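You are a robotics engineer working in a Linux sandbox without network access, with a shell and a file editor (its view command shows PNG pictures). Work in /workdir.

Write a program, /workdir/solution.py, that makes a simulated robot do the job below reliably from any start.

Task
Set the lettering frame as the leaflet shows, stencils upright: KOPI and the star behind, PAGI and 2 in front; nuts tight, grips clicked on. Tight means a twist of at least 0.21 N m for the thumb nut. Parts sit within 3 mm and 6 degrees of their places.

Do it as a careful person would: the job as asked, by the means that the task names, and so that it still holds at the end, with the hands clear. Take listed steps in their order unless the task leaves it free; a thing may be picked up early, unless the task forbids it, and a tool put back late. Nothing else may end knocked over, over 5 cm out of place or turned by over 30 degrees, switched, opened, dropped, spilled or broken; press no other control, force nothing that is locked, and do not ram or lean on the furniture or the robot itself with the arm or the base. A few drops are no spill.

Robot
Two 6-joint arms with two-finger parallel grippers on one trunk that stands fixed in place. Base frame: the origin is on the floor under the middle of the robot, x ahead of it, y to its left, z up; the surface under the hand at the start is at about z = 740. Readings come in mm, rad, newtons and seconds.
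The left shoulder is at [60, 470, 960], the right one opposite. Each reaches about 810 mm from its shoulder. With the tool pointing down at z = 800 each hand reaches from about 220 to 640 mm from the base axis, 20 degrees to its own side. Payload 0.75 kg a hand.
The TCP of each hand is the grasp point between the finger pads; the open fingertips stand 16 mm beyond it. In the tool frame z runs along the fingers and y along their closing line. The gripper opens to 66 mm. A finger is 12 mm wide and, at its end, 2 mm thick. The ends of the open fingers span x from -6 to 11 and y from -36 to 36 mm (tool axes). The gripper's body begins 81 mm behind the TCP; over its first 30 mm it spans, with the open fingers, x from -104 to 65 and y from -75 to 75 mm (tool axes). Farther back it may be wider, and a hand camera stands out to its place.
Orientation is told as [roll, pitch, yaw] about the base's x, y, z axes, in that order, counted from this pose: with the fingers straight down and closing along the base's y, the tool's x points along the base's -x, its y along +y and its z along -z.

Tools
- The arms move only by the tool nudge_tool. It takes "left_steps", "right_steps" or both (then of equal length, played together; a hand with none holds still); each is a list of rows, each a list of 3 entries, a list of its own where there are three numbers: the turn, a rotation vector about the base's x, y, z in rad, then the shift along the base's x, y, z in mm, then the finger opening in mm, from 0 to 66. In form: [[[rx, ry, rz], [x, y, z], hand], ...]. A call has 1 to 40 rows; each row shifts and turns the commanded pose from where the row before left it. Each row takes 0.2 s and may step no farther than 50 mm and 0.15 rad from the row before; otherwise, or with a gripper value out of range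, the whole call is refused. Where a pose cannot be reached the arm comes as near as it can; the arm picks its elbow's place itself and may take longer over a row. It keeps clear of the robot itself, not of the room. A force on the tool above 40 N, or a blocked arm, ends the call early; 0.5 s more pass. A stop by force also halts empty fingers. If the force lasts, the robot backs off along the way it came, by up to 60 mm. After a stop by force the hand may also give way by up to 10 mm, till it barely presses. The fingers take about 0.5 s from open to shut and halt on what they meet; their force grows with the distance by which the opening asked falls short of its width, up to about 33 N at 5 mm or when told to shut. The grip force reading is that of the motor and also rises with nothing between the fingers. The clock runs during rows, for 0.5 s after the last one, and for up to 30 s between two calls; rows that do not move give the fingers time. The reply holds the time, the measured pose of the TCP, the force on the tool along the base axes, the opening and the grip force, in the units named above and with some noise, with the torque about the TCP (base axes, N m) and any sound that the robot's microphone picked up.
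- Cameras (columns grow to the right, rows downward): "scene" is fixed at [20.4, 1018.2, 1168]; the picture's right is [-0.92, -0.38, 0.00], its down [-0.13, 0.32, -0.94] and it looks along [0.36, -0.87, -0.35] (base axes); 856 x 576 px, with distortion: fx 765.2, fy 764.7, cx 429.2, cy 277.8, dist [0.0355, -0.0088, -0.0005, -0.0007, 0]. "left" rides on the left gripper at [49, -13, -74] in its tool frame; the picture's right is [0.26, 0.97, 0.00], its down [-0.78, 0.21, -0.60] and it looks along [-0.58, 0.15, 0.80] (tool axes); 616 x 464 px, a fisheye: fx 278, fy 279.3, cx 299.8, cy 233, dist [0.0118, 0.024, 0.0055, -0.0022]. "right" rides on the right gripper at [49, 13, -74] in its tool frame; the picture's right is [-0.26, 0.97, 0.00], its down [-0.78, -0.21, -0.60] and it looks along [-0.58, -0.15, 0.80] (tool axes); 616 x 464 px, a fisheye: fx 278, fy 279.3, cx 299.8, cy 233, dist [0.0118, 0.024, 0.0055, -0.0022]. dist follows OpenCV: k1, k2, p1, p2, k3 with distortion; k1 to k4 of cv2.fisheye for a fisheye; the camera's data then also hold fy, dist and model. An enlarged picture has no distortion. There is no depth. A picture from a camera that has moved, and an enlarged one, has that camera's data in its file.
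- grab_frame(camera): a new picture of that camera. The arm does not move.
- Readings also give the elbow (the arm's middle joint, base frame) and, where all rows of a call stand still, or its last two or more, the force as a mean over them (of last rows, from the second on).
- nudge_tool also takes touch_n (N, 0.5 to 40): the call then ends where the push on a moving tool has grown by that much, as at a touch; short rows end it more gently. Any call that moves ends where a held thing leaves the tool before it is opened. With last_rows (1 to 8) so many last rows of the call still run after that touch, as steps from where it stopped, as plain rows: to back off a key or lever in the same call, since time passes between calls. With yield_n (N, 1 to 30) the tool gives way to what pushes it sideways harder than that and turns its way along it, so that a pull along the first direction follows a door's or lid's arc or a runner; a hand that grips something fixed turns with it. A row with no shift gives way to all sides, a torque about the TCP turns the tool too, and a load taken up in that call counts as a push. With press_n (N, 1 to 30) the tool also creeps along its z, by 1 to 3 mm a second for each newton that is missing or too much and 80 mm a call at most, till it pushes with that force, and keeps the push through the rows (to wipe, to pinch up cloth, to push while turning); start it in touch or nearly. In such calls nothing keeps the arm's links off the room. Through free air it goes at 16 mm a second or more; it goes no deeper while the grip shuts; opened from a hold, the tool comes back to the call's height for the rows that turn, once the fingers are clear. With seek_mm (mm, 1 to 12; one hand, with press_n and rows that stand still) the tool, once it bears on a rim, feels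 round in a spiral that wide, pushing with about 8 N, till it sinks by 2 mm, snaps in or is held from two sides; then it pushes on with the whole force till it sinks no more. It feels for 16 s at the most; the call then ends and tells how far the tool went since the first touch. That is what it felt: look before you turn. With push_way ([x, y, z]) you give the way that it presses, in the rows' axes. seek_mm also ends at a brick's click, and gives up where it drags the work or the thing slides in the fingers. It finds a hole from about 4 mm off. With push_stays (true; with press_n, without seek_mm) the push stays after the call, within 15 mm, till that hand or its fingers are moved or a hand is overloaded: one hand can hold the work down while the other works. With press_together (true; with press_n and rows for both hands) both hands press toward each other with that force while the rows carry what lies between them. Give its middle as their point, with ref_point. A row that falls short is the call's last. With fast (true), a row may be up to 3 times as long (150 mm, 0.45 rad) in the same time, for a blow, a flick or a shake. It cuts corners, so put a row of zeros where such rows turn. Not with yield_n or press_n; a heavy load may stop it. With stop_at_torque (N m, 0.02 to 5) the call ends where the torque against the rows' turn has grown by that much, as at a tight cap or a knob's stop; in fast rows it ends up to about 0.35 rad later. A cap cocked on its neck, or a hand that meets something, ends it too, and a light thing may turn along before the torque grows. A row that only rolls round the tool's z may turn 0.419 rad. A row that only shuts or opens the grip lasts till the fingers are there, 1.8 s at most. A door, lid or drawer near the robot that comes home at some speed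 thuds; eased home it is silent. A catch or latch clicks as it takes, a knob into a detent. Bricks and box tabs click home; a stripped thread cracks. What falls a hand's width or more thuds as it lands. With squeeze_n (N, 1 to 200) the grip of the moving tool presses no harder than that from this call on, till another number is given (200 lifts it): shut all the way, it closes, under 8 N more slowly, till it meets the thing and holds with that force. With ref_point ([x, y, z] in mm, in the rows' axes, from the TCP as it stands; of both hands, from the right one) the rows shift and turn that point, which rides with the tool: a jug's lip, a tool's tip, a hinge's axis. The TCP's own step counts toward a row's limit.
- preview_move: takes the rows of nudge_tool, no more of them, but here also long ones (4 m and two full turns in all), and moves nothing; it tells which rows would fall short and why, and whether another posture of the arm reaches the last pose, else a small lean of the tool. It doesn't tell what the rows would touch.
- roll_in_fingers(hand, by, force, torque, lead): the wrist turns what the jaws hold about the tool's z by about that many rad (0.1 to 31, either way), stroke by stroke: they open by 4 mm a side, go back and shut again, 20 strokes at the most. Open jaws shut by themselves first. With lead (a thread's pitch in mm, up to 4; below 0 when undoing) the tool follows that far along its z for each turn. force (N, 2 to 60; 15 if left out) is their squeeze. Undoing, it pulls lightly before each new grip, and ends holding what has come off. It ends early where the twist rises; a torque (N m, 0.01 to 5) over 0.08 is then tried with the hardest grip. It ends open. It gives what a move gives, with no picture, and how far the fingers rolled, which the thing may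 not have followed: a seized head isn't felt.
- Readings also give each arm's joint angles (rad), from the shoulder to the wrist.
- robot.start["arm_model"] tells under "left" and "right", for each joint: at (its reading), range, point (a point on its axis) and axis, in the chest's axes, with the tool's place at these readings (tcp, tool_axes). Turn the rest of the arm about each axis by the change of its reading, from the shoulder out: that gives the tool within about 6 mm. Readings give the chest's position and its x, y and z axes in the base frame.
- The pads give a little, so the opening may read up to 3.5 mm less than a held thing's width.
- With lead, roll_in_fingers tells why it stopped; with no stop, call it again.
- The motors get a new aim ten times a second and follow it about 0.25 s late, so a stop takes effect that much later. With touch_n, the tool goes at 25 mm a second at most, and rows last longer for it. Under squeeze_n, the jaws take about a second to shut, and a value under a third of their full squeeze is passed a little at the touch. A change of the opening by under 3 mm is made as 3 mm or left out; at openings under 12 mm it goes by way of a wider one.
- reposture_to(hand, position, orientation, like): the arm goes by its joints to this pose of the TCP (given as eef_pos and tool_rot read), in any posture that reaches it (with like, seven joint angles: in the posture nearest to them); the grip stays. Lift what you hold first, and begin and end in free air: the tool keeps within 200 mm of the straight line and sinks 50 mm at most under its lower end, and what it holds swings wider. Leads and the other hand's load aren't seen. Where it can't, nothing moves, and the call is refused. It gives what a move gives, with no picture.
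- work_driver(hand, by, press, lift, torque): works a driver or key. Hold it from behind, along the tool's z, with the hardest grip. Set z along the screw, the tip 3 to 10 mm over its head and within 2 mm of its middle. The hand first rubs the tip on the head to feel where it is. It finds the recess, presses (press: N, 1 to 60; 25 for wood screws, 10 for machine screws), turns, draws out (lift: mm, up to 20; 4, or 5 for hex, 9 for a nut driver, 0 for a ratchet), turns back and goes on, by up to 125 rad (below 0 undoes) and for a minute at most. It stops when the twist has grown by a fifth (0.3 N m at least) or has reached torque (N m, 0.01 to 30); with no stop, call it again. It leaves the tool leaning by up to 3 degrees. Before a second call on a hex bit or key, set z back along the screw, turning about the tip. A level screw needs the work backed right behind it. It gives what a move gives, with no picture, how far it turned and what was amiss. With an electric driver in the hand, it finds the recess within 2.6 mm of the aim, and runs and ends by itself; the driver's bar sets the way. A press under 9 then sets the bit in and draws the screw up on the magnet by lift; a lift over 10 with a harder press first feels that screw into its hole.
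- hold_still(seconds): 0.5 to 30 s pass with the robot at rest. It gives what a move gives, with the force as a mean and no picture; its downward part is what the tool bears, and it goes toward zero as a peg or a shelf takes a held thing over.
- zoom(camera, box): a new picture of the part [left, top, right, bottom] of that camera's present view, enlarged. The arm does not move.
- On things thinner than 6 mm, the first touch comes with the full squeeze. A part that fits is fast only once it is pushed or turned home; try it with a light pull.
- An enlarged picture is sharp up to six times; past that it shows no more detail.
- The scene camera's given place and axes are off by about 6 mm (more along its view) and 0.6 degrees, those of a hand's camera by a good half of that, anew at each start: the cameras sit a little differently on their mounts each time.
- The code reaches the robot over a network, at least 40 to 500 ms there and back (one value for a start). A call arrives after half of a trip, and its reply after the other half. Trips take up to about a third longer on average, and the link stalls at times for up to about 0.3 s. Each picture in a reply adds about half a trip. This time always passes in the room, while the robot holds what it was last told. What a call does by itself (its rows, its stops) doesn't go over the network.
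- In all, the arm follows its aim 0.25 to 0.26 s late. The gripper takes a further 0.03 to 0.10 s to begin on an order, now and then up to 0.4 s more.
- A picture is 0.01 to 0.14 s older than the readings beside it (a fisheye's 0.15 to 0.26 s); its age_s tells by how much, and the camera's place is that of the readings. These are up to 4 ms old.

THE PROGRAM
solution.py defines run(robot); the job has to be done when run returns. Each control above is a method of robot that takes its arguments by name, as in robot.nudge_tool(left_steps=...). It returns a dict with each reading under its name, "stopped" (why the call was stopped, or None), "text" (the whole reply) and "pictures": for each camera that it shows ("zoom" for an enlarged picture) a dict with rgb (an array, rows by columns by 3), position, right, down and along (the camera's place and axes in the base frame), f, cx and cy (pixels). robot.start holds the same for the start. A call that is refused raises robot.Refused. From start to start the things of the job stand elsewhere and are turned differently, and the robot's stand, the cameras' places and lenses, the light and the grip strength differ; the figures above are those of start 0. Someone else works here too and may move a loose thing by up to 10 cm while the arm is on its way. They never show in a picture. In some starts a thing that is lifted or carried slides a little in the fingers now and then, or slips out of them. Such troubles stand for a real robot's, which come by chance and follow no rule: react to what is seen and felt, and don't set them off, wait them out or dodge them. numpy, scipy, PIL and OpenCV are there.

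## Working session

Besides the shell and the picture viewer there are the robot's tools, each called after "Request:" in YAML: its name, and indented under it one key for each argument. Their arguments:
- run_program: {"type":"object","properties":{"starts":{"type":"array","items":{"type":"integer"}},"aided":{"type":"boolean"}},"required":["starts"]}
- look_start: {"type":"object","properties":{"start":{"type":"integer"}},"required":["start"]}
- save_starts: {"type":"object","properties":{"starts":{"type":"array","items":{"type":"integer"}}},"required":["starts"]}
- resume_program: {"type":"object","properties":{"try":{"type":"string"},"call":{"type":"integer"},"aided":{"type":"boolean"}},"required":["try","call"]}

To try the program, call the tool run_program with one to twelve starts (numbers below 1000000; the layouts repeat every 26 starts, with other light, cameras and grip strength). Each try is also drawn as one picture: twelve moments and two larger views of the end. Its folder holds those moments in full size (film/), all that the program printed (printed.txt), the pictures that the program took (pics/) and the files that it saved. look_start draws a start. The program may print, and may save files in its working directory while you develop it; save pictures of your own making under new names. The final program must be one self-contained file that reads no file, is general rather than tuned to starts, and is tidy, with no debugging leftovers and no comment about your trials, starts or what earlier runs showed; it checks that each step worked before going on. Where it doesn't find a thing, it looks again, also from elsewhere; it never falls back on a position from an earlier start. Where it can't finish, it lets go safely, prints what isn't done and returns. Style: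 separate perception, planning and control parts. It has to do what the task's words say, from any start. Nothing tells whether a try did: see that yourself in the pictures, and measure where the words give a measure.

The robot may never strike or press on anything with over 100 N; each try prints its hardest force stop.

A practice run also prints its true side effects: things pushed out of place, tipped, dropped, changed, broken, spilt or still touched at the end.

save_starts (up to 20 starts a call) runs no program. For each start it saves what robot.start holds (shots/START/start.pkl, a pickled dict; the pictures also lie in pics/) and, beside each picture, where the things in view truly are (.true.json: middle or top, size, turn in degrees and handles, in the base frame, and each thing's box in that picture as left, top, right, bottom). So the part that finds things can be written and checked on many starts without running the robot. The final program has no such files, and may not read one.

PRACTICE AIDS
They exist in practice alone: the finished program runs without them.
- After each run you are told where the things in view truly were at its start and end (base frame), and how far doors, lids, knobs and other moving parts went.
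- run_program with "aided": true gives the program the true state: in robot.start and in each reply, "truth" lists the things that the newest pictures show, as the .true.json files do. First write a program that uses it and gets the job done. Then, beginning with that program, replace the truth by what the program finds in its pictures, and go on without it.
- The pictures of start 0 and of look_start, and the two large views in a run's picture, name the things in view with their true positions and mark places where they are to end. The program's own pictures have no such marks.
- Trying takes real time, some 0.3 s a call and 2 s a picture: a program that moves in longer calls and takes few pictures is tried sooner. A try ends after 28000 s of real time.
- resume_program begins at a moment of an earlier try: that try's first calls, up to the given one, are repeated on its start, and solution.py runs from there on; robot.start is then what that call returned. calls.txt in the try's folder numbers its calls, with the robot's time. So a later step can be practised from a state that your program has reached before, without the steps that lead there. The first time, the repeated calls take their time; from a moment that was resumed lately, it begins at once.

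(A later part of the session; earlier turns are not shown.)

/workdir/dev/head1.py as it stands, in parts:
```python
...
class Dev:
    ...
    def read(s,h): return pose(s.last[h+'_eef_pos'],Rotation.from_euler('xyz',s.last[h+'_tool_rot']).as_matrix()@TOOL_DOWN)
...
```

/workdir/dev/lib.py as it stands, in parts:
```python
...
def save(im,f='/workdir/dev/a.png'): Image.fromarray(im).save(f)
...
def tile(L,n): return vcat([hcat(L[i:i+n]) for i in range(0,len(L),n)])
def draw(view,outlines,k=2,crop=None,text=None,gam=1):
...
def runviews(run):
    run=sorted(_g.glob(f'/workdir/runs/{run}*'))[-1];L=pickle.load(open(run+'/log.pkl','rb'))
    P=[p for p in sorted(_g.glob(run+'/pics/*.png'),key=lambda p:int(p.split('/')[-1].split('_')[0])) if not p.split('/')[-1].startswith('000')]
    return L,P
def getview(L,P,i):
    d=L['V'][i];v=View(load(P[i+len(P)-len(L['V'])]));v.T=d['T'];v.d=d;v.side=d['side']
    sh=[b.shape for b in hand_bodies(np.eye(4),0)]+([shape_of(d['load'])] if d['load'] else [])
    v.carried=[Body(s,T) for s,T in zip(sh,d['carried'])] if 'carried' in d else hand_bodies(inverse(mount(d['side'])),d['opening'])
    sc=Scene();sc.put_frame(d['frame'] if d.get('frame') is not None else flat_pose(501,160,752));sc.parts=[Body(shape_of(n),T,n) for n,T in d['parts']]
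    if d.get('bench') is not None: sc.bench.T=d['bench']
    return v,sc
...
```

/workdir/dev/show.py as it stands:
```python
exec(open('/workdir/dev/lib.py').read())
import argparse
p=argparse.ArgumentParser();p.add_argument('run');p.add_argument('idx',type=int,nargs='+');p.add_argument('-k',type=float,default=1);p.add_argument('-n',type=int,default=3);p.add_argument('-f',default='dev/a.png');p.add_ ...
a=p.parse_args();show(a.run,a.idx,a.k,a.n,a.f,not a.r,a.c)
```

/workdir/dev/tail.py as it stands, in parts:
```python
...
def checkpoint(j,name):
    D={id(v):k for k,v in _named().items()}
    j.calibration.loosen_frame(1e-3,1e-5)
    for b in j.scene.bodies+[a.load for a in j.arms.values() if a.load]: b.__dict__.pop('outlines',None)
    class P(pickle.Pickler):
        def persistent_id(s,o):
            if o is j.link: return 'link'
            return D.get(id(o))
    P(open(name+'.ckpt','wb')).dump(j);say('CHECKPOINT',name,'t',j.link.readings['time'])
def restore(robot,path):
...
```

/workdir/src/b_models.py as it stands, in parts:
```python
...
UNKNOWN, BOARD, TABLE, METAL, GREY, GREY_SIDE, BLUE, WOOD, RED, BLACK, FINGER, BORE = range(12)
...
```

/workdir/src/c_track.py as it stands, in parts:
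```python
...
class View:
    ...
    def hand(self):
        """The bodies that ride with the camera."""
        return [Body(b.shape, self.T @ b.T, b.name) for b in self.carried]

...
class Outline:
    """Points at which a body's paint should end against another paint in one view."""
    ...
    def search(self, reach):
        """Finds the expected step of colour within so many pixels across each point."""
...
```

```bash
cd /workdir && dmesg 2>/dev/null | grep -i 'out of memory\|killed process' | tail; ps aux --sort=-rss | head -5 | cut -c1-200; for s in 28 51 39 35 36 31 33 46; do echo -n "$s: "; ls -l --time-style=+%H:%M:%S runs/031_start$s/pics | awk 'NR==2{a=$6} {b=$6} END{print a,b,NR}'; done; ls runs/031_start33 runs/031_start31; tail -2 runs/031_start33/calls.txt; grep 'TROUBLE\|CHECKP' runs/031_start33/said.txt | cut -c1-100 | sed 's/CHECKPOINT//' | tr '\n' ';'
```

```text
USER       PID %CPU %MEM    VSZ   RSS TTY      STAT START   TIME COMMAND
root         1  1.3  0.3  65456 13296 ?        S<Ll 06:03   1:38 /process_api --firecracker-init --addr 0.0.0.0:2024 --max-ws-buffer-size 32768 --block-local-connections --log-vsock-port 5002 --contro
agent    12186  0.0  0.1   7112  4196 ?        R    08:08   0:00 ps aux --sort=-rss
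agent    12188  0.0  0.0   7696  3396 ?        S    08:08   0:00 cut -c1-200
28: 00:00:00 00:00:00 255
51: 00:00:00 00:00:00 437
39: 00:00:00 00:00:00 403
35: 00:00:00 00:00:00 313
36: 00:00:00 00:00:00 301
31: 00:00:00 00:00:00 107
33: 00:00:00 00:00:00 655
46: 00:00:00 00:00:00 211
runs/031_start31:
calls.txt
film
film.png
log.pkl
pics
printed.txt
s1.ckpt
said.txt
solution.py

runs/031_start33:
log.pkl
pics
printed.txt
s1.ckpt
s2.ckpt
s3.ckpt
said.txt
solution.py
 s1 t 44.8;TROUBLE clear_away the part did not stay where it was put t 132.4;TROUBLE clear_away the part is not where it was t 150.9;TROUBLE clear_away the part is not where it was t 172.5;TROUBLE clear_away the part is not where it was t 230.9;TROUBLE clear_away the part did not stay where it was put t 294.7; s2 t 376.7;TROUBLE set_stencil the part is not where it was t 424.0;TROUBLE set_stencil the part is not where it was put t 666.2;TROUBLE set_stencil the part is not where it was put t 702.9;TROUBLE set_stencil the part is not where it was put t 721.6;TROUBLE set_stencil the part is not where it was put t 787.8;TROUBLE set_stencil the part is not where it was put t 826.8;TROUBLE set_stencil the part is not where it was put t 946.0;TROUBLE set_stencil no grip reaches t 957.0;TROUBLE set_stencil the part is not where it was put t 1047.0;TROUBLE set_stencil the part is not where it was put t 1086.3; s3 t 1153.3;tail: cannot open 'runs/031_start33/calls.txt' for reading: No such file or directory
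```

```bash
cd /workdir && cat dev/lib.py; grep -v '^  \[' runs/031_start46/said.txt | grep 'seated\|seen\|lies\|TROUBLE\|sign\|gone\|found\|stopped\|FELL\|BLOCK' | cut -c1-150 | head -70
```

```text
import sys,glob,json,pickle,time
from PIL import Image
for f in sorted(glob.glob('/workdir/src/*.py')):
    exec(compile(open(f).read(),f,'exec'))
np.set_printoptions(precision=2,suppress=True,linewidth=170)
def load(path):
    d=json.load(open(path.replace('.png','.json')))
    d['rgb']=np.array(Image.open(path).convert('RGB'))
    return d
def save(im,f='/workdir/dev/a.png'): Image.fromarray(im).save(f)
def hcat(L):
    h=max(a.shape[0] for a in L);return np.hstack([np.pad(a,((0,h-a.shape[0]),(0,0),(0,0))) for a in L])
def vcat(L):
    w=max(a.shape[1] for a in L);return np.vstack([np.pad(a,((0,0),(0,w-a.shape[1]),(0,0))) for a in L])
def tile(L,n): return vcat([hcat(L[i:i+n]) for i in range(0,len(L),n)])
def draw(view,outlines,k=2,crop=None,text=None,gam=1):
    im=cv2.resize(view.rgb,None,fx=k,fy=k,interpolation=cv2.INTER_CUBIC)
    if gam!=1: im=(255*(im/255.)**gam).astype(np.uint8)
    for o in outlines:
        if o.view is not view or not len(o): continue
        for p,f,m in zip(o.pixels(),o.found,o.misses()):
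            q=(p+.5)*k-.5
            cv2.circle(im,(int(q[0]*16),int(q[1]*16)),16,(0,255,0) if f and abs(m)<1.3 else (255,0,255) if f else (255,255,0),-1,cv2.LINE_AA,4)
    if crop: im=np.ascontiguousarray(im[int(max(0,crop[1])*k):int(crop[3]*k),int(max(0,crop[0])*k):int(crop[2]*k)])
    if text: cv2.putText(im,text,(3,14),0,.5,(255,255,0))
    return im
def mount(h):
    s=1 if h=='right' else -1
    R=np.array([[-.26*s,.97,0],[-.78,-.21*s,-.6],[-.58,-.15*s,.8]]).T
    u,_,v=np.linalg.svd(R);return pose((49,13*s,-74),u@v)
DOWN0=np.diag([-1.,1,-1])
def toolpose(r,h): return pose(r[h+'_eef_pos'],Rotation.from_euler('xyz',r[h+'_tool_rot']).as_matrix()@DOWN0)
OFF={0:(0,0),1:(0,0),2:(-50,0),3:(0,50),4:(100,-100),5:(100,-50),6:(0,0),7:(50,-50),8:(0,-50),9:(0,-100),10:(0,50),11:(0,-100),12:(50,-50),13:(50,50),14:(50,-50),15:(0,0),16:(0,50),17:(0,-100),18:(0,0),19:(0,-100),20:(0,50),21:(0,0),22:(0,0),23:(0,0),24:(50,-50),25:(50,50)}
def truth0(s):
    T={}
    for c in ['scene','left','right']:
        for t in json.load(open(f'/workdir/shots/{s%26}/pics/000_{c}.true.json'))['things']:
            T[(t['name'],tuple(t['centre']))]=t
    return list(T.values())
def scene0(s,F=(501,160)):
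    ox,oy=OFF[s%26]
    T=flat_pose(F[0]+ox,F[1]+oy,752)
    B=[Body(FRAME,T,'frame'),Body(BENCH,T.copy(),'bench'),Body(PLATE,flat_pose(471+ox,485+oy,765,np.pi/2),'plate')]
    B+=[Body(STENCIL,flat_pose(*t['centre'],np.radians(t['yaw']+90)),t['name']) for t in truth0(s) if 'stencil' in t['name']]
    return B
def rig0(st):
    ch={h:Kinematics(st['arm_model'][h],np.array(st['chest position'])) for h in HANDS}
    M={h:inverse(toolpose(st,h))@View(st['pictures'][h]).told for h in HANDS}
    cal=Calibration(ch,M);sc=Scene();return cal,sc,Sight(cal,sc)
def replay(run):
    L=pickle.load(open(f'runs/{run}/log.pkl','rb'));st=L[0]['start'];cal,sc,si=rig0(st)
    v=si.view(st['pictures']['left'],'left',66);si.fit_mount(v);assert si.find_frame(v)
    si.fit_mount(si.view(st['pictures']['right'],'right',66));V=[]
    for e in L[1:]:
        if 'pic' not in e: continue
        v=si.view(e['pic'],e['h'],e['opening']);si.fit_mount(v);ok=si.find_frame(v) if e['first'] else si.localise(v)
        v.ok=ok;v.rel=inverse(sc.frame.T)@v.T;V.append(v)
    for v in V: si.localise(v,learn=False)
    return cal,sc,si,V
import glob as _g
R9=sorted(p.split('/')[-1] for p in _g.glob('/workdir/runs/009_*'))
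def fullscene(run):
    cal,sc,si,V=replay(run)
    for n,T in pickle.load(open(f'dev/parts_{run}.pkl','rb')): sc.parts.append(Body({'stencil':STENCIL,'nut':NUT,'grip':KNOB}[n],T,n))
    return cal,sc,si,V
def angs(T): return (tool_angles(T)/DEG).round().astype(int)
def shape_of(n): return {'nut':NUT,'grip':KNOB,'plate':PLATE}.get(n,STENCIL)
def runviews(run):
    run=sorted(_g.glob(f'/workdir/runs/{run}*'))[-1];L=pickle.load(open(run+'/log.pkl','rb'))
    P=[p for p in sorted(_g.glob(run+'/pics/*.png'),key=lambda p:int(p.split('/')[-1].split('_')[0])) if not p.split('/')[-1].startswith('000')]
    return L,P
def getview(L,P,i):
    d=L['V'][i];v=View(load(P[i+len(P)-len(L['V'])]));v.T=d['T'];v.d=d;v.side=d['side']
    sh=[b.shape for b in hand_bodies(np.eye(4),0)]+([shape_of(d['load'])] if d['load'] else [])
    v.carried=[Body(s,T) for s,T in zip(sh,d['carried'])] if 'carried' in d else hand_bodies(inverse(mount(d['side'])),d['opening'])
    sc=Scene();sc.put_frame(d['frame'] if d.get('frame') is not None else flat_pose(501,160,752));sc.parts=[Body(shape_of(n),T,n) for n,T in d['parts']]
    if d.get('bench') is not None: sc.bench.T=d['bench']
    return v,sc
def show(run,idx,k=1,n=3,f='dev/a.png',over=True,crop=None):
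    L,P=runviews(run);ims=[]
    for i in idx:
        v,sc=getview(L,P,i);O=[Outline(v,b,sc.bodies) for b in sc.bodies] if over else []
        if v.d['load'] and over:
            h=v.hand[-1];v.carried=v.carried[:-1];O.append(Outline(v,h,sc.bodies,behind=METAL))
        for o in O: o.search(3)
        ims.append(draw(v,O,k,crop,f"{i%len(L['V'])} {v.side} t={v.d['t']:.0f} {v.d['placed']} {v.d['share']:.2f} {v.d['count']}",.8))
    save(tile(ims,n),f)
exec(open('/workdir/dev/tail.py').read().split('def dump')[0])
class FakeRobot:
    def __init__(s,st): s.start=st
def offline(path,s=0): return restore(FakeRobot(pickle.load(open(f'/workdir/shots/{s}/start.pkl','rb'))),path)
  found [('I', [470, -114, 762], 1), ('I', [542, -19, 759], 0), ('P', [382, -53, 759], 1), ('*', [654, -165, 761], 0), ('K', [553, -107, 761], 0)] of 
  found [('plate', [456, 534, 764], 0)] of ['plate']
  found [('grip', [290, 385, 758], 109), ('grip', [315, 54, 755], 79)] of ['grip', 'grip']
  found [('nut', [365, 137, 760], 1), ('nut', [295, 304, 754], 89), ('nut', [305, 250, 753], 47), ('nut', [277, 122, 753], 84)] of ['nut', 'nut', 'nut
  found [('7', [560, -180, 760], 0), ('2', [387, -124, 756], 0), ('G', [638, -100, 757], 1), ('A', [463, -198, 758], 0), ('O', [394, -196, 757], 0), (
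  seen 0.83 [2.8 2.4 0.4] view 28
  sign * [ 5.6 72.8] * [ 5.6 72.8 97. ]
  BLOCKED [ 0.8  4.2  5.8  1.2 -0.1 -0.5]
TROUBLE set_stencil the hand was stopped t 150.1
  seen 0.78 [ 2.1  1.4 -1.4] view 31
  sign * [ 5.5 72.4] * [ 5.5 72.4 96.8]
TROUBLE set_stencil the part did not stay where it was put t 203.6
  found [('*', [387, 46, 769], 27)] of ['*']
  seen 0.7 [ 0.3  0.9 -0.3] view 37
  sign * [ 4.5 69.2] * [ 4.5 69.2 97.2]
  seated * 0.78 [-0.1 -0.1 -0.8] [-0.9  0.3  0.2] slide [-0.2  1.5 -0.1] view 39
  seen 0.63 [ 2.6 -0.3 -0.8] view 40
  sign I [4.7 4.7] I [ 4.7  4.7 82.4]
  seated I 0.83 [-1.  -0.3 -2.5] [ 1.4 -0.9  0.1] slide [ 0.1  2.3 -0.4] view 42
  seen 0.83 [-0.7  2.5  0.6] view 43
  sign P [  4.6 142.4] P [ 4.6 61.6 77.2]
  seated P 0.68 [ 0.1 -0.1 -0.3] [ 0.9 -0.3  0.5] slide [-0.2  0.8 -0.3] view 45
  seen 0.36 [0. 0. 0.] view 46
TROUBLE set_stencil the part is not where it was t 284.4
  found [('O', [395, -194, 760], 1)] of ['O']
  seen 0.66 [-0.2  2.6 -2. ] view 50
  sign O [2.7 2.7] O [2.7 2.7 4.7]
  seated O 0.72 [ 0.6 -2.2 -0.3] [ 0.9 -0.5  0.3] slide [-0.9  1.2 -0.1] view 52
  seen 0.85 [1.1 1.6 0.3] view 53
  sign K [ 5.6 91.8] K [ 5.6 57.1 58.6]
TROUBLE set_stencil the part did not stay where it was put t 371.0
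  found [('K', [392, -7, 760], 0)] of ['K']
  seen 0.75 [-0.1  0.7 -0.4] view 59
  sign K [ 7.8 72. ] K [ 7.8 47.4 49.8]
TROUBLE set_stencil the part is not where it was put t 418.2
  found [('K', [549, 304, 765], 12)] of ['K']
  seated K 0.51 [ 0.4  0.2 -0.1] [-0.3 -0.5 -3.7] slide [-0.3  0.  -0. ] view 66
TROUBLE set_stencil the part is not where it was put t 458.9
  found [('K', [549, 304, 766], 14)] of ['K']
TROUBLE set_stencil the part is not where it was put t 521.4
  found [('K', [549, 304, 765], 12)] of ['K']
TROUBLE set_stencil the part is not where it was put t 535.4
  found [('K', [549, 304, 765], 12)] of ['K']
TROUBLE set_stencil the part is not where it was put t 548.3
  found [('K', [549, 304, 765], 10)] of ['K']
TROUBLE set_stencil the part is not where it was put t 562.0
    miss = self.seen_miss(stencil, pocket)
  File "solution.py", line 2733, in seen_miss
```

```bash
cd /workdir && cat src/d_find.py | grep -v '^$'
```

```text
# =====================================================================================
# Perception: finding things
# =====================================================================================
def level_grid(xs, ys, z, cell):
    """Points on a level; rows run along x, columns along y."""
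    x, y = np.meshgrid(*(np.arange(first, last + 1e-6 * cell, cell) for first, last in (xs, ys)), indexing="ij")
    return np.dstack([x, y, np.full(x.shape, float(z))])
def seen_at(view, points, bodies=()):
    """How the picture looks at these points, and which of them it shows."""
    shown = view.visible(points.reshape(-1, 3), bodies).reshape(points.shape[:-1])
    return view.sample(view.looks, view.project(points)), shown
def detail(values, shown, reach):
    """The values less their local mean; zero where nothing is shown."""
    weight = shown.astype(np.float32)
    mean = cv2.GaussianBlur(values * weight[..., None], (0, 0), reach)
    return (values - mean / (cv2.GaussianBlur(weight, (0, 0), reach)[..., None] + 1e-3)) * weight[..., None]
def best_places(scores, count, apart):
    """Indices of the highest peaks; the last two axes are places."""
    scores, found = scores.copy(), []
    for _ in range(count):
        index = np.unravel_index(scores.argmax(), scores.shape)
        found.append((scores[index], index))
        i, j = index[-2:]
        scores[..., max(i - apart, 0):i + apart + 1, max(j - apart, 0):j + apart + 1] = -np.inf
    return found
def flat_guesses(views, shape, level, xs, ys, yaws, count, contrast=0.5, cell=3.0):
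    """Poses (x, y, yaw) at which a flat shape, seen from above on the board, best matches the pictures' hues."""
    grid = level_grid(xs, ys, level, cell)
    total, weight = np.zeros(grid.shape[:2] + (2,), np.float32), np.zeros(grid.shape[:2], np.float32)
    for view in views:
        looks, shown = seen_at(view, grid)
        total += np.clip(detail(looks[..., 1:], shown, 30 / cell), -contrast, contrast)
        weight += shown
    hues = total / np.maximum(weight, 1)[..., None]
    half = cell * np.ceil(shape.radius / cell + 3)
    patch = level_grid((-half, half), (-half, half), 0, cell)
    scores = []
    for yaw in yaws:
        eye = Z * 1e4
        paint = cast([Body(shape, flat_pose(0, 0, 0, yaw))], eye, unit(patch.reshape(-1, 3) - eye))[1]
        model = LOOKS[np.where(paint == UNKNOWN, BOARD, paint), 1:].reshape(patch.shape[:2] + (2,))
        near = ndimage.binary_dilation((paint != UNKNOWN).reshape(patch.shape[:2]), iterations=int(15 / cell))
        model = np.clip(detail(model.astype(np.float32), near, 30 / cell), -0.5, 0.5)
        scores.append(sum(cv2.filter2D(hues[..., k], -1, model[..., k], borderType=cv2.BORDER_CONSTANT)
                          for k in range(2)) / (model ** 2).sum())
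    return [np.r_[grid[i, j, :2], yaws[k]] for _, (k, i, j) in best_places(np.array(scores), count, int(30 / cell))]
def colour_cast(view, scene):
    """How the light and the camera shift the looks in this view, judged by the board."""
    points = apply(scene.bench.T, level_grid(BOARD_X, BOARD_Y, 0, 12)).reshape(-1, 3)
    looks, shown = seen_at(view, points, scene.bodies)
    weights = 1 / np.linalg.norm(points[shown] - view.at, axis=1) ** 2
    if shown.sum() < 20:
        return np.zeros(3)
    return np.quantile(looks[shown], 0.5, axis=0, weights=weights, method="inverted_cdf") - LOOKS[BOARD]
def ramp(values, low, high):
    return np.clip((values - low) / (high - low), 0, 1)
def closed(image, radius):
    """The image with its dark spots up to this radius filled in."""
    disc = cv2.getStructuringElement(cv2.MORPH_ELLIPSE, (2 * int(radius) + 1,) * 2)
    return cv2.morphologyEx(image.astype(np.float32), cv2.MORPH_CLOSE, disc)
def telltale(shape, looks, shown, cell):
    """For looks on a level grid: how surely each shows the colour that marks this kind of part."""
    light, red_blue, red_green = np.moveaxis(looks, -1, 0)
    if shape is KNOB:
        return ramp(red_green, 0.42, 0.7)
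    if shape is STENCIL:
        return ramp(-red_blue, 0.35, 0.6)
    around = closed(np.where(shown, light, 0), 26 / cell)
    return ramp(around - light, 0.15, 0.45) * ramp(np.abs(red_blue), 0.25, 0.12) * ramp(np.abs(red_green), 0.11, 0.05)
def hint_map(shape, views, scene, heights, cell=3.0):
    """Points just over the known surfaces, and how much the views tell of an unknown part at each."""
    grid = apply(scene.bench.T, level_grid((TABLE_EDGE - 25, BOARD_X[1] + 15), np.multiply(BOARD_Y, 1.04), 0, cell))
    ground = heights(grid.reshape(-1, 3)).reshape(grid.shape[:2])
    grid[..., 2] = np.maximum(ground + {STENCIL: 3.3, NUT: 10, KNOB: 14}[shape], BOARD_Z)
    total, weight = np.zeros(grid.shape[:2]), np.full(grid.shape[:2], 0.15)
    for view in views:
        rays = unit(grid - view.at).reshape(-1, 3)
        depth, paint, owner = cast(scene.bodies + view.hand, view.at, rays)
        pixels = view.project(grid)
        explained = (paint == FINGER) | (paint == RED) | (paint == BLACK) | (paint == BLUE)
        shown = view.inside(pixels) & ~ndimage.binary_dilation(explained.reshape(grid.shape[:2]), iterations=2)
        worth = shown * (rays[:, 2] ** 2).reshape(shown.shape) * ramp(np.linalg.norm(grid - view.at, axis=-1), 520, 250)
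        total += worth * telltale(shape, view.sample(view.looks, pixels) - colour_cast(view, scene), shown, cell)
        weight += worth
    return grid, total / weight
def axis_turns(rings, spins):
    """Rotations that tip z by each ring's angle toward so many headings, after each spin about z."""
    return [turn(Z * 2 * np.pi * k / count) @ turn(Y * tip * DEG) @ turn(Z * spin * DEG)
            for tip, count in rings for k in range(count) for spin in spins]
# The ways in which a part may lie, the usual ones first.
POSTURES = {
    STENCIL: [axis_turns([(0, 1)], range(0, 180, 15)),
              axis_turns([(20, 6), (180, 1)], range(0, 180, 22)) + axis_turns([(90, 16)], (0, 90))],
    NUT: [axis_turns([(0, 1), (180, 1)], (0, 15, 30)),
          axis_turns([(22, 8), (50, 12), (130, 12), (158, 8)], (0, 22.5)) + axis_turns([(90, 16)], (0,))],
    KNOB: [axis_turns([(0, 1), (180, 1), (55, 12), (83, 16), (110, 12)], (0,))],
    PLATE: [axis_turns([(0, 1)], (0,))]}
def nearest_views(views, point, scene, count):
    """The views that show the surroundings of a point best; newer ones count for more."""
    ring = point + 16 * np.array([X, Y, -X, -Y, Z, 2 * X, 2 * Y, -2 * X, -2 * Y])
    worth = [view.visible(ring, scene.fixtures, 12).mean() ** 2 / norm(point - view.at) for view in views]
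    order = np.argsort(worth)[::-1][:count]
    return [views[k] for k in order if worth[k] > 0.25 * worth[order[0]] and worth[k] > 0]
def lowest_gap(shape, T, heights):
    """How far a part at this pose floats over what is under it."""
    points = apply(T, PART_SKINS[shape])
    return float(np.sort(points[:, 2] - heights(points))[1])
def refit(body, views, scene, information, reaches=(7, 4, 2.5), behind=UNKNOWN):
    """Fits a body to the views; returns the fit's merit from 0 to 1."""
    outlines, _ = fit([(view, body) for view in views], [body], [body.T], information, scene.bodies, reaches,
                      limit=250, behind=behind)
    body.outlines = outlines #DEV
    magnification = max(view.focal[0] / norm(view.at - apply(body.T, body.shape.middle)) for view in views)
    return merit_of(outlines, 1.8 if body.shape is PLATE else np.clip(0.47 * magnification, 0.9, 2.5))
def rim_centre(seed, views, cell=1.5):
    """The middle of the pale rim of a stencil near the seed, at the seed's level."""
    grid = level_grid((-66, 66), (-66, 66), 0, cell)
    ridges, weight = 0, 0.3
    for view in views:
        looks, shown = seen_at(view, seed + grid)
        pale = looks[..., 0] - np.abs(looks[..., 1] - np.median(looks[..., 1]) + 0.3)
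        ridges, weight = ridges + shown * ramp(pale + closed(-pale, 5 / cell), 0.05, 0.3), weight + shown
    scores = 0
    for yaw in np.arange(0, 180, 10) * DEG:
        outside = (np.abs(grid[20:-20, 20:-20] @ turn(Z * yaw))[..., :2] - (23.75, 17.75)).max(-1)
        ring = (np.abs(outside) < 2.5).astype(np.float32)
        scores = np.maximum(scores, cv2.filter2D((ridges / weight).astype(np.float32), -1, ring / ring.sum()))
    scores *= np.linalg.norm(grid, axis=-1) < 32
    return seed + grid[np.unravel_index(scores.argmax(), scores.shape)]
def search_pose(shape, seed, views, scene, heights):
    """The likeliest pose of a part near the seed, and its merit from 0 to 1."""
    shifts = level_grid((-10, 10), (-10, 10), 0, 2.5).reshape(-1, 3)
    levels = np.unique(np.quantile(heights(seed + shifts * shape.radius / 12), (0.25, 0.85), method="nearest").round())
    seeds = [rim_centre(np.r_[seed[:2], level + 16], views) if shape is STENCIL else seed for level in levels]
    best, merit = None, 0
    for group, rotations in enumerate(POSTURES[shape]):
        trials = []
        for rotation, (level, seed) in itertools.product(rotations, zip(levels, seeds)):
            body = Body(shape, pose((*seed[:2], level - (shape.corners @ rotation[2]).min()), rotation))
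            outlines = [o for o in (Outline(view, body, scene.bodies, 50) for view in views) if len(o)]
            if outlines:
                scores = sum(edge_scores([o], o.view.project(apply(body.T, o.local) + shifts[:, None]), 3) * len(o)
                             for o in outlines) / (sum(map(len, outlines)) + 10)
                trials.append((scores.max(), moved(body.T, shifts[scores.argmax()])))
        for _, T in sorted(trials, key=lambda trial: -trial[0])[:12 if group or shape is KNOB else 4]:
            body = Body(shape, T)
            worth = refit(body, views, scene, spread(6, 20 * DEG), (6, 5, 4, 2.5))
            worth -= min(0.05 * max(abs(lowest_gap(shape, body.T, heights)) - 1.5, 0), 0.25)
            if worth > merit:
                best, merit = body, worth
            if merit > 0.8:
                break
        if merit > 0.72:
            break
    return best, merit
def find_parts(shape, count, views, scene, heights, cell=3.0):
    """Adds to the scene up to so many parts of this shape that the views show and the scene lacks."""
    grid, hints = hint_map(shape, views, scene, heights, cell)
    hints = cv2.GaussianBlur(hints, (0, 0), (10 if shape is STENCIL else 7) / cell)
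    found = []
    for _ in range(count + 6):
        seed = grid[np.unravel_index(hints.argmax(), hints.shape)]
        if len(found) == count or hints.max() < (0.03 if shape is STENCIL else 0.25):
            break
        near = nearest_views(views, seed, scene, 4)
        body, merit = search_pose(shape, seed, near, scene, heights)
        LOGF.append((shape,seed,hints.max(),merit,body,near)) #DEV
        hints[np.linalg.norm((grid - seed)[..., :2], axis=-1) < 16] = 0
        on_frame = body and heights(body.at[None])[0] > BOARD_Z + 3
        if merit > (0.66 if on_frame and shape is not STENCIL else 0.55) and all(
                norm(body.at - part.at) > 0.8 * shape.radius for part in scene.parts):
            found.append(body)
            scene.parts.append(body)
            hints[np.linalg.norm((grid - body.at)[..., :2], axis=-1) < 1.1 * shape.radius] = 0
    return found
LOGF=[] #DEV
def find_plate(views, scene, heights):
    """Adds the clamp plate to the scene if the views show it lying about flat, on the board or on the frame."""
    corners = apply(scene.bench.T, BENCH.solids[0].corners)
    xs, ys = np.c_[corners.min(0) - 60, corners.max(0) + 60][:2]
    shifts = level_grid((-12, 12), (-30, 30), 0, 2.0).reshape(-1, 3)
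    best, most = [], 0.45
    for level in (13, PLATE_Z + 2, STUD_TOP + 3):
        for x, y, yaw in flat_guesses(views, PLATE, BOARD_Z + level + 4, xs, ys, np.arange(0, 180, 5) * DEG, 2, 0.08):
            plate = Body(PLATE, flat_pose(x, y, BOARD_Z + level, yaw))
            near = nearest_views(views, plate.at, scene, 5)
            for _ in range(2):
                outlines = [o for o in (Outline(view, plate, scene.bodies, 150) for view in near) if len(o)]
                if sum(map(len, outlines)) > 100:
                    scores = sum(edge_scores([o], o.view.project(apply(plate.T, o.local + shifts[:, None])), 3) * len(o)
                                 for o in outlines)
                    plate.T = plate.T @ pose(shifts[scores.argmax()])
                    merit = refit(plate, near, scene, spread((8, 8, 4), 3 * DEG), (9, 6, 4, 2.5))
                    LOGF.append((PLATE,merit,copy.copy(plate))) #DEV
                    if merit > most and lowest_gap(PLATE, plate.T, heights) > -5:
                        best, most = [copy.copy(plate)], merit
        if best:
            break
    scene.parts += best
    return best
def floor_picture(body, views):
    """A stencil's floor as the views show it: 1 in the sign, 0 beside it; and how well each cell was seen."""
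    points = apply(body.T, level_grid((18, -18), (13.5, -13.5), -5, -1.5))
    total, weight = 0, np.full(points.shape[:2], 1e-6)
    for view in views:
        shown = ndimage.binary_erosion(view.visible(points.reshape(-1, 3), [Body(STENCIL_WALLS, body.T)])
                                       .reshape(weight.shape), border_value=1)
        if shown.sum() > 60:
            red = view.sample(view.colour, view.project(points))[..., 0]
            bright = np.maximum(ndimage.maximum_filter(red * shown, 5), 0.6 * np.quantile(red[shown], 0.92))
            worth = shown * (150 / norm(view.at - body.at)) ** 4 * (unit(view.at - body.at) @ body.T[:3, 2]) ** 2
            total, weight = total + worth * ramp(red / bright, 0.35, 0.85), weight + worth
    return total / weight, np.minimum(weight / 0.03, 1)
def sign_misfits(body, views):
    """How badly each of the signs fits a stencil, as its axes stand and turned half round."""
    picture, weight = floor_picture(body, views)
    nudges = list(itertools.product((-1, 0, 1), repeat=2))
    return np.array([[min((weight * (picture - np.roll(GLYPHS[sign][::way, ::way], nudge, (0, 1))) ** 2).sum()
                          for nudge in nudges) for way in (1, -1)] for sign in SIGNS])
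def other_reading(stencil, view):
    """The sign and the turn of its top, if a close view clearly shows others than an upright stencil is taken to have."""
    misfits = sign_misfits(stencil, [view])
    own = misfits[SIGNS.index(stencil.name)]
    say('  sign',stencil.name,own,SIGNS[misfits.min(1).argmin()],np.sort(misfits.ravel())[:3]) #DEV
    if stencil.T[2, 2] < 0.9 or (own.min() if stencil.name in "IO" else own[0]) < 1.5 * misfits.min() + 5:
        return None
    sign, way = np.unravel_index(misfits.argmin(), misfits.shape)
    return SIGNS[sign], way * np.pi
def name_stencils(stencils, names, views, scene):
    """Gives each stencil one of the names, and turns its axes so that x points to the top of its sign."""
    misfits = np.array([sign_misfits(s, nearest_views(views, s.at, scene, 4)) for s in stencils])
    misfits = misfits[:, [SIGNS.index(name) for name in names]]
    for row, column in zip(*linear_sum_assignment(misfits.min(2))):
        stencil = stencils[row]
        stencil.name = names[column]
        if abs(yaw_of(stencil.T)) > np.pi / 2 if stencil.name in "IO" else misfits[row, column].argmin():
            stencil.T = stencil.T @ flat_pose(0, 0, 0, np.pi)
```

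```bash
cd /workdir && grep -n -A12 'view 59' runs/031_start46/said.txt | cut -c1-200; python3 dev/show.py 031_start46 60 61 62 66 -n 2
```

```text
70:  seen 0.75 [-0.1  0.7 -0.4] view 59
71-  sign K [ 7.8 72. ] K [ 7.8 47.4 49.8]
72-  miss [0.1 0.4 0.7] opening 51.0 grip force 30.2
73-  grip 0.5 [-0.9  0.2  0.5] [-0.8 -1.1 -0.1] view 60 True 1.0 113 [0.3 0.1 0.1]
74-  place [544.7 304.5 768. ] [-85  -1   0] hover miss [-0.4  0.2 -0.4] end miss [ 3.8 -0.7  2.8] [-2.   0.4  5.3]
75-TROUBLE set_stencil the part is not where it was put t 418.2
76-  found [('K', [549, 304, 765], 12)] of ['K']
77-  seated K 0.51 [ 0.4  0.2 -0.1] [-0.3 -0.5 -3.7] slide [-0.3  0.  -0. ] view 66
78-  nudged [-1. -0. -0.] 15.2 [1.1 0.4 1.5] [ 9.  -3.  -2.6]
79-TROUBLE set_stencil the part is not where it was put t 458.9
80-  found [('K', [549, 304, 766], 14)] of ['K']
81-TROUBLE set_stencil the part is not where it was put t 521.4
82-  found [('K', [549, 304, 765], 12)] of ['K']
```

View /workdir/dev/a.png

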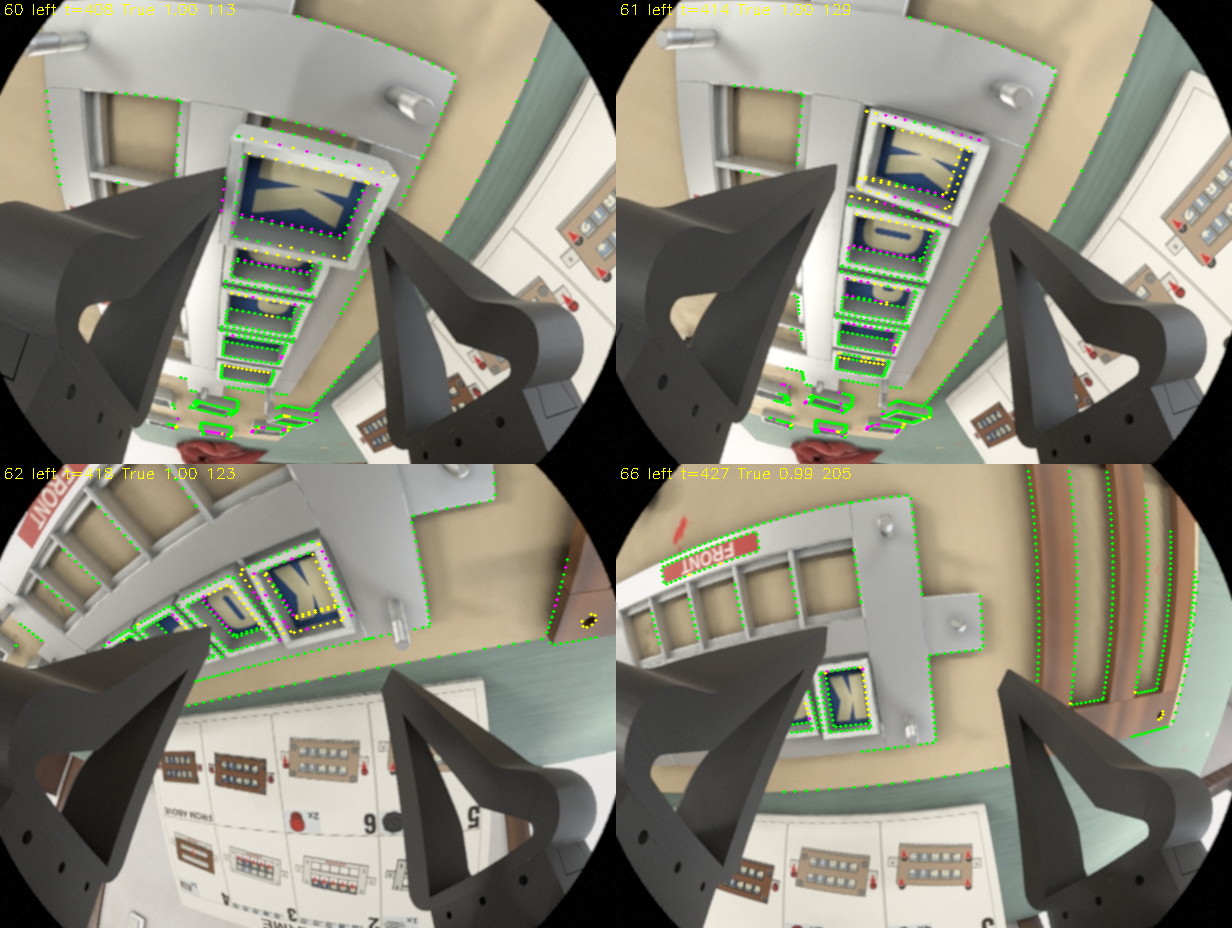

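```bash
cd /workdir && for s in 28 51 39 35 36 31 33 46; do echo -n "$s: "; grep -B1 'TROUBLE.*not where it was t' runs/031_start$s/said.txt | grep seen | awk '{printf "%s@%s ",$2,$NF}'; echo; done
cat > dev/crops.py <<'E'
exec(open('/workdir/dev/lib.py').read())
# crops.py run:idx ...  -> crop around the tool point
ims=[];C={}
for a in sys.argv[1:]:
    r,i=a.split(':');r=r if '_' in r else '031_start'+r
    if r not in C: C[r]=runviews(r)
    L,P=C[r];v,sc=getview(L,P,int(i));O=[Outline(v,b,sc.bodies) for b in sc.bodies]
    if v.d['load']:
        h=v.hand[-1];v.carried=v.carried[:-1];O.append(Outline(v,h,sc.bodies,behind=METAL))
    for o in O: o.search(3)
    ims.append(draw(v,O,1,(140,20,460,300),f"{a} {v.side} {v.d['placed']} {v.d['share']:.2f} {v.d['count']}",.8))
save(tile(ims,4))
E
```

```text
28: 0.06@101 
51: 0.35@42 0.45@55 0.13@193 
39: 0.34@74 0.07@139 
35: 0.2@26 0.0@39 0.23@83 0.04@137 
36: 0.05@126 
31: 
33: 0.08@26 0.24@30 0.38@46 0.44@66 
46: 0.36@46 
```

```bash
cd /workdir && python3 dev/crops.py 28:101 51:42 51:55 51:193 39:74 39:139 35:26 35:39 35:83 35:137 36:126 46:46
```

```text
(no output)
```

View /workdir/dev/a.png

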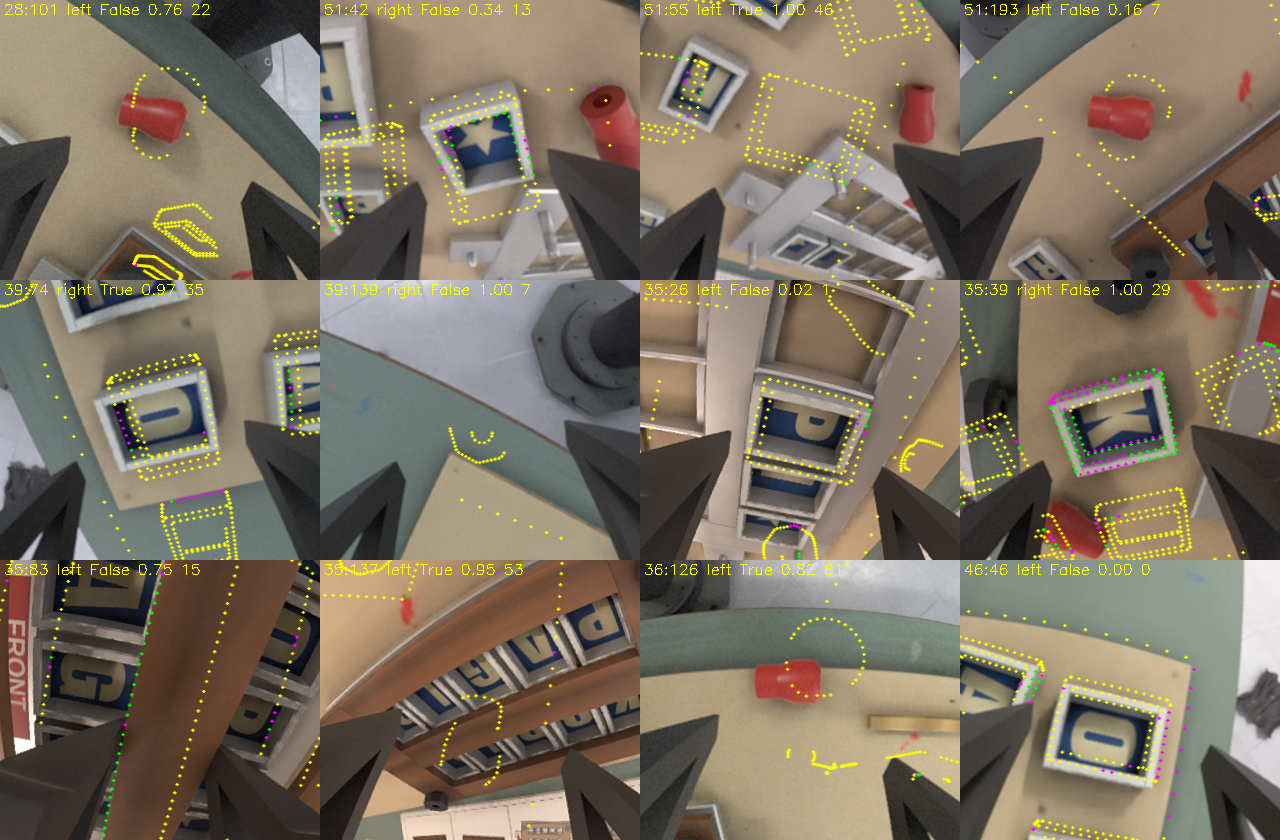

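```bash
cd /workdir && sed -i "s/if not p.split('\/')\[-1\].startswith('000')\]/if not p.split('\/')[-1].startswith('000') and 'zoom' not in p]/; s/P\[i+len(P)-len(L\['V'\])\]/P[i]/" dev/lib.py && python3 dev/crops.py 28:101 51:42 51:55 51:193 39:74 39:139 35:26 35:39 35:83 35:137 36:126 33:26
```

```text
(no output)
```

View /workdir/dev/a.png

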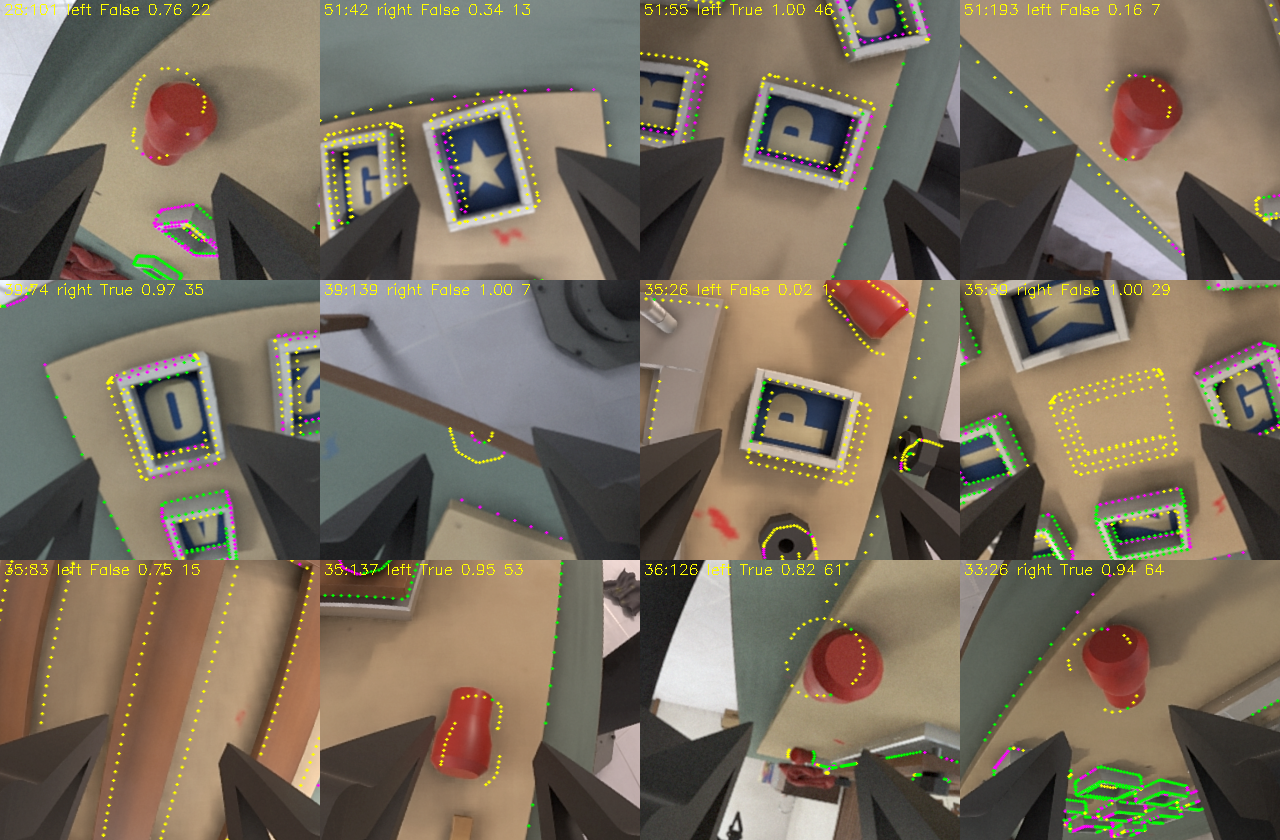

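```bash
cd /workdir && awk '/CHECKPOINT s5/{f=1} /CHECKPOINT s6/{f=0} f' runs/031_start28/said.txt | grep -v '^  \[' | cut -c1-150 | awk '/stroke/{n++; if(n%6!=1) next} {print}' | head -100
```

```text
CHECKPOINT s5 t 468.8
pick nut [299.2 109.1 760.2] left 27.5 [-140   21    0] skew 0 cost 4.3 last True t 468.8
  seen 0.73 [-0.1  0.4  0.7] view 66
  miss [-0.2 -0.6  1.6] opening 26.8 grip force 32.8
  grip 0.75 [ 0.5 -0.  -0.9] [ 0.1 -2.  -0.2] view 67 True 0.77 137
  post 0.65 [-1.1 -0.2 -0. ]
  tap [0.  5.5] [0.  6.1 9.3] [1.8 4.9 0.3] [-1.   0.4  9.2]
  tap [-0.2  0. ] [-2.   0.5  9.3] [-0.2  0.  -3.7] [-4.9  5.3  5.1]
  nut turned [ 0.4  0.7 -0.7] [ 2.9 -2.9  1.9] felt [-1.3  0.4  1.7]
swing left 30 90
  stroke   0  90 w26.8 h46.83 miss [ 0.6  1.5 -0.3] felt [-0.8 -0.2] F [-11.5   8.5   5.3] Mz 0.07 t 522.5
  stroke   1  90 w26.8 h44.96 miss [ 0.2 -0.8  0.7] felt [0. 0.] F [-13.6  10.4   7.3] Mz 0.12 t 597.9
  stroke   0  90 w26.9 h43.08 miss [ 0.2 -0.1  0.4] felt [0.1 0.7] F [-14.8  11.6   8.3] Mz 0.06 t 669.2
  stroke   0  90 w26.9 h41.20 miss [0.4 0.1 0.4] felt [0.2 1.8] F [-14.8  11.    6.6] Mz 0.11 t 740.1
  nut seen [82.8 53.1 83.  53.6 16.3 30.5] [-1.   0.3  1.1 -0.2 -0.1 -0.8] view 69 slide [-0.3  2.6  0.3]
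pick nut [309.2 328.9 760.7] left 27.5 [-22  -4  -1] skew 0 cost 3.0 last True t 787.8
  seen 0.77 [ 0.1 -0.8  0.4] view 70
  miss [-1.1  0.7 -1.1] opening 26.7 grip force 33.4
  grip 0.74 [ 0.4 -0.  -0.8] [-0.3  0.9 -0.1] view 71 True 0.83 118
  post 0.73 [ 0.  -0.3 -0. ]
  tap [-0.   5.5] [-0.4  5.6  8.3] [0.2 5.6 0.3] [-3.8  2.6 21. ]
  tap [0. 0.] [-1.1  0.   9.4] [ 0.4 -0.  -3.7] [-0.8 -0.1 10. ]
  nut turned [-0.   0.4 -0.1] [-1.3 -0.3  8.1] felt [0.  0.2 1.9]
swing left 0 180
  stroke  -0 180 w26.7 h46.00 miss [ 0.3 -0.1  0.7] felt [ 0.7 -0.4] F [-2.5  0.6  7.5] Mz 0.03 t 856.2
  stroke  -0 180 w26.7 h42.25 miss [-0.2  0.8  0.8] felt [ 0.7 -0.7] F [-7.7  5.6 12.3] Mz -0.03 t 961.7
  nut seen [79.7 48.8 78.1 49.5 78.5 38.1] [-0.3  0.2  1.7 -0.4 -0.4  0.6] view 73 slide [0.2 1.9 0.2]
pick nut [318.1 205.6 760.7] left 27.5 [71 -2  0] skew 0 cost 3.0 last True t 1030.2
  seen 0.76 [ 1.  -0.8  0.2] view 74
  miss [-0.7  0.1 -1.3] opening 26.7 grip force 33.3
  grip 0.65 [ 0.2 -0.  -1.5] [ 0.  -2.2 -0. ] view 75 True 0.94 96
  post 0.77 [-0.1 -0.6  0. ]
  tap [-0.   5.5] [-0.8  5.5  9.7] [0.7 5.8 0.7] [-5.2  1.7 18.5]
  tap [-0.2  0. ] [-1.   0.1 10.1] [-0.6 -1.3  0.6] [-3.8  1.9 16. ]
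  tap [0.  0.5] [-0.9  1.2 10. ] [0.2 1.3 0.7] [-7.5  3.1 16.8]
  tap [ 0.8 -0.2] [-0.2 -0.4  9.5] [-0.6 -0.9  0.8] [-2.4  1.3 16.9]
  tap [ 1.2 -0.2] [ 1.4 -0.1 10.3] [0.1 0.7 0.8] [-8.2  2.8 15.7]
  tap [ 1.5 -0.8] [ 1.1 -0.  10.4] [1.9 0.4 0.9] [-2.5  1.2 17.4]
  tap [-2.   0.5] [-2.1  1.1  9.1] [-1.6  1.3  0.7] [-3.   2.  14.1]
  tap [ 1.2 -1.5] [-0.2 -1.7  8.9] [ 0.9 -2.6  0.6] [-0.3  0.5 17.3]
  tap [-2.2 -0.5] [-2.2 -0.3  7.6] [-1.6 -0.7  0.7] [ 0.1  0.2 15.2]
  tap [ 1.5 -1. ] [ 0.7 -1.3 10.4] [ 2.  -0.9  0.7] [-3.3  0.8 15. ]
  tap [-3.2  0. ] [-4.1 -0.  11.1] [-2.8  0.1  0.5] [-2.2  0.1 17.9]
  tap [0.8 2.8] [ 0.5  3.3 10.2] [0.4 2.7 0.6] [-10.9   4.4  17.3]
  tap [-1.8 -3. ] [-2.1 -3.3  9.5] [-1.9 -2.8  0.4] [-6.8  2.7 17.2]
  tap [3.  2.2] [2.9 2.6 9.5] [2.8 2.9 0.4] [-6.2  3.1 15. ]
  tap [-2.2  3.2] [-1.9  3.3  9.8] [-1.4  3.1  0.4] [-1.2 -0.7 17.5]
  tap [ 0.8 -0.8] [-0.8 -0.8  9.4] [ 0.7 -0.4  0.4] [-3.4  1.6 13.7]
TROUBLE set_nut the part does not go over its post t 1146.1
pick nut [317.7 206.7 762. ] left 27.5 [-108   -1    0] skew 0 cost 3.0 last True t 1161.3
  seen 0.84 [-0.4  1.  -0.1] view 77
  miss [ 0.4 -1.4  0.1] opening 26.7 grip force 32.7
  grip 0.7 [-0.  -0.1  0.1] [-0.7 -2.6 -0.4] view 78 True 0.95 91
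  post 0.78 [ 0.3 -0.7  0. ]
  tap [-0.1  5.5] [-0.3  5.7  8.7] [1.4 5.3 0. ] [-2.6  1.8 15.8]
  tap [0. 0.] [-1.1  0.7 10. ] [-0.3  0.3 -3.5] [ 2.7  0.  11.1]
  nut turned [ 0.3  0.3 -0.2] [-10.1   3.7   6.5] felt [ 0.1 -0.3  2.2]
swing left 0 180
  stroke  -0 180 w26.7 h46.02 miss [-0.1  0.2  0.9] felt [ 0.4 -0.6] F [-6.9  1.8  5.4] Mz 0.09 t 1229.7
  stroke  -0 180 w26.7 h42.27 miss [0.3 0.1 0.8] felt [ 2.3 -0.8] F [-6.3  1.9  4.7] Mz 0.04 t 1336.9
  nut seen [85.4 52.9 85.1 52.8 23.6 27.6] [ 0.  -0.4  1.2 -0.3 -0.2  0.3] view 80 slide [-1.1  3.4  0.7]
pick nut [281.1  51.  760.5] left 27.5 [-112   -2    0] skew 0 cost 3.0 last True t 1412.7
  seen 0.8 [ 0.5 -0.7  0.4] view 81
  miss [-0.6  1.1 -0.1] opening 26.9 grip force 32.6
  grip 0.73 [ 1.  -0.2 -0.8] [-0.2 -2.2 -0.1] view 82 True 0.8 107
  post 0.79 [-1.  -0.4 -0. ]
  tap [-0.1  5.5] [-0.4  5.6  7.5] [2.1 4.5 0.8] [ 0.9 -0.2 16.4]
  tap [-0.2  0. ] [-2.4  1.3  7.8] [-1.2 -0.1  0.7] [ 0.7  0.7 13. ]
  tap [0.5 0. ] [-0.7  0.9 12. ] [ 1.   0.8 -3. ] [ 2.1 -0.5  8.2]
  nut turned [ 0.3  0.2 -0.6] [-5.   7.7  9. ] felt [-0.8 -0.1  1.9]
swing left 0 180
  stroke  -1 180 w26.7 h45.92 miss [ 0.2 -0.4 -0.5] felt [ 0.2 -0.4] F [ 0.7 -0.4  6.6] Mz 0.04 t 1491.8
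  stroke  -0 179 w26.7 h42.17 miss [0.2 0.8 1.1] felt [ 0.8 -0.7] F [ 1.6 -2.3 10.3] Mz 0.08 t 1595.3
  nut seen [84.6 56.6 84.1 52.3  8.8 22.6] [-0.9  0.4  1.2 -0.4 -0.7 -0.5] view 84 slide [-1.   2.5  0.6]
DONE the nuts
```

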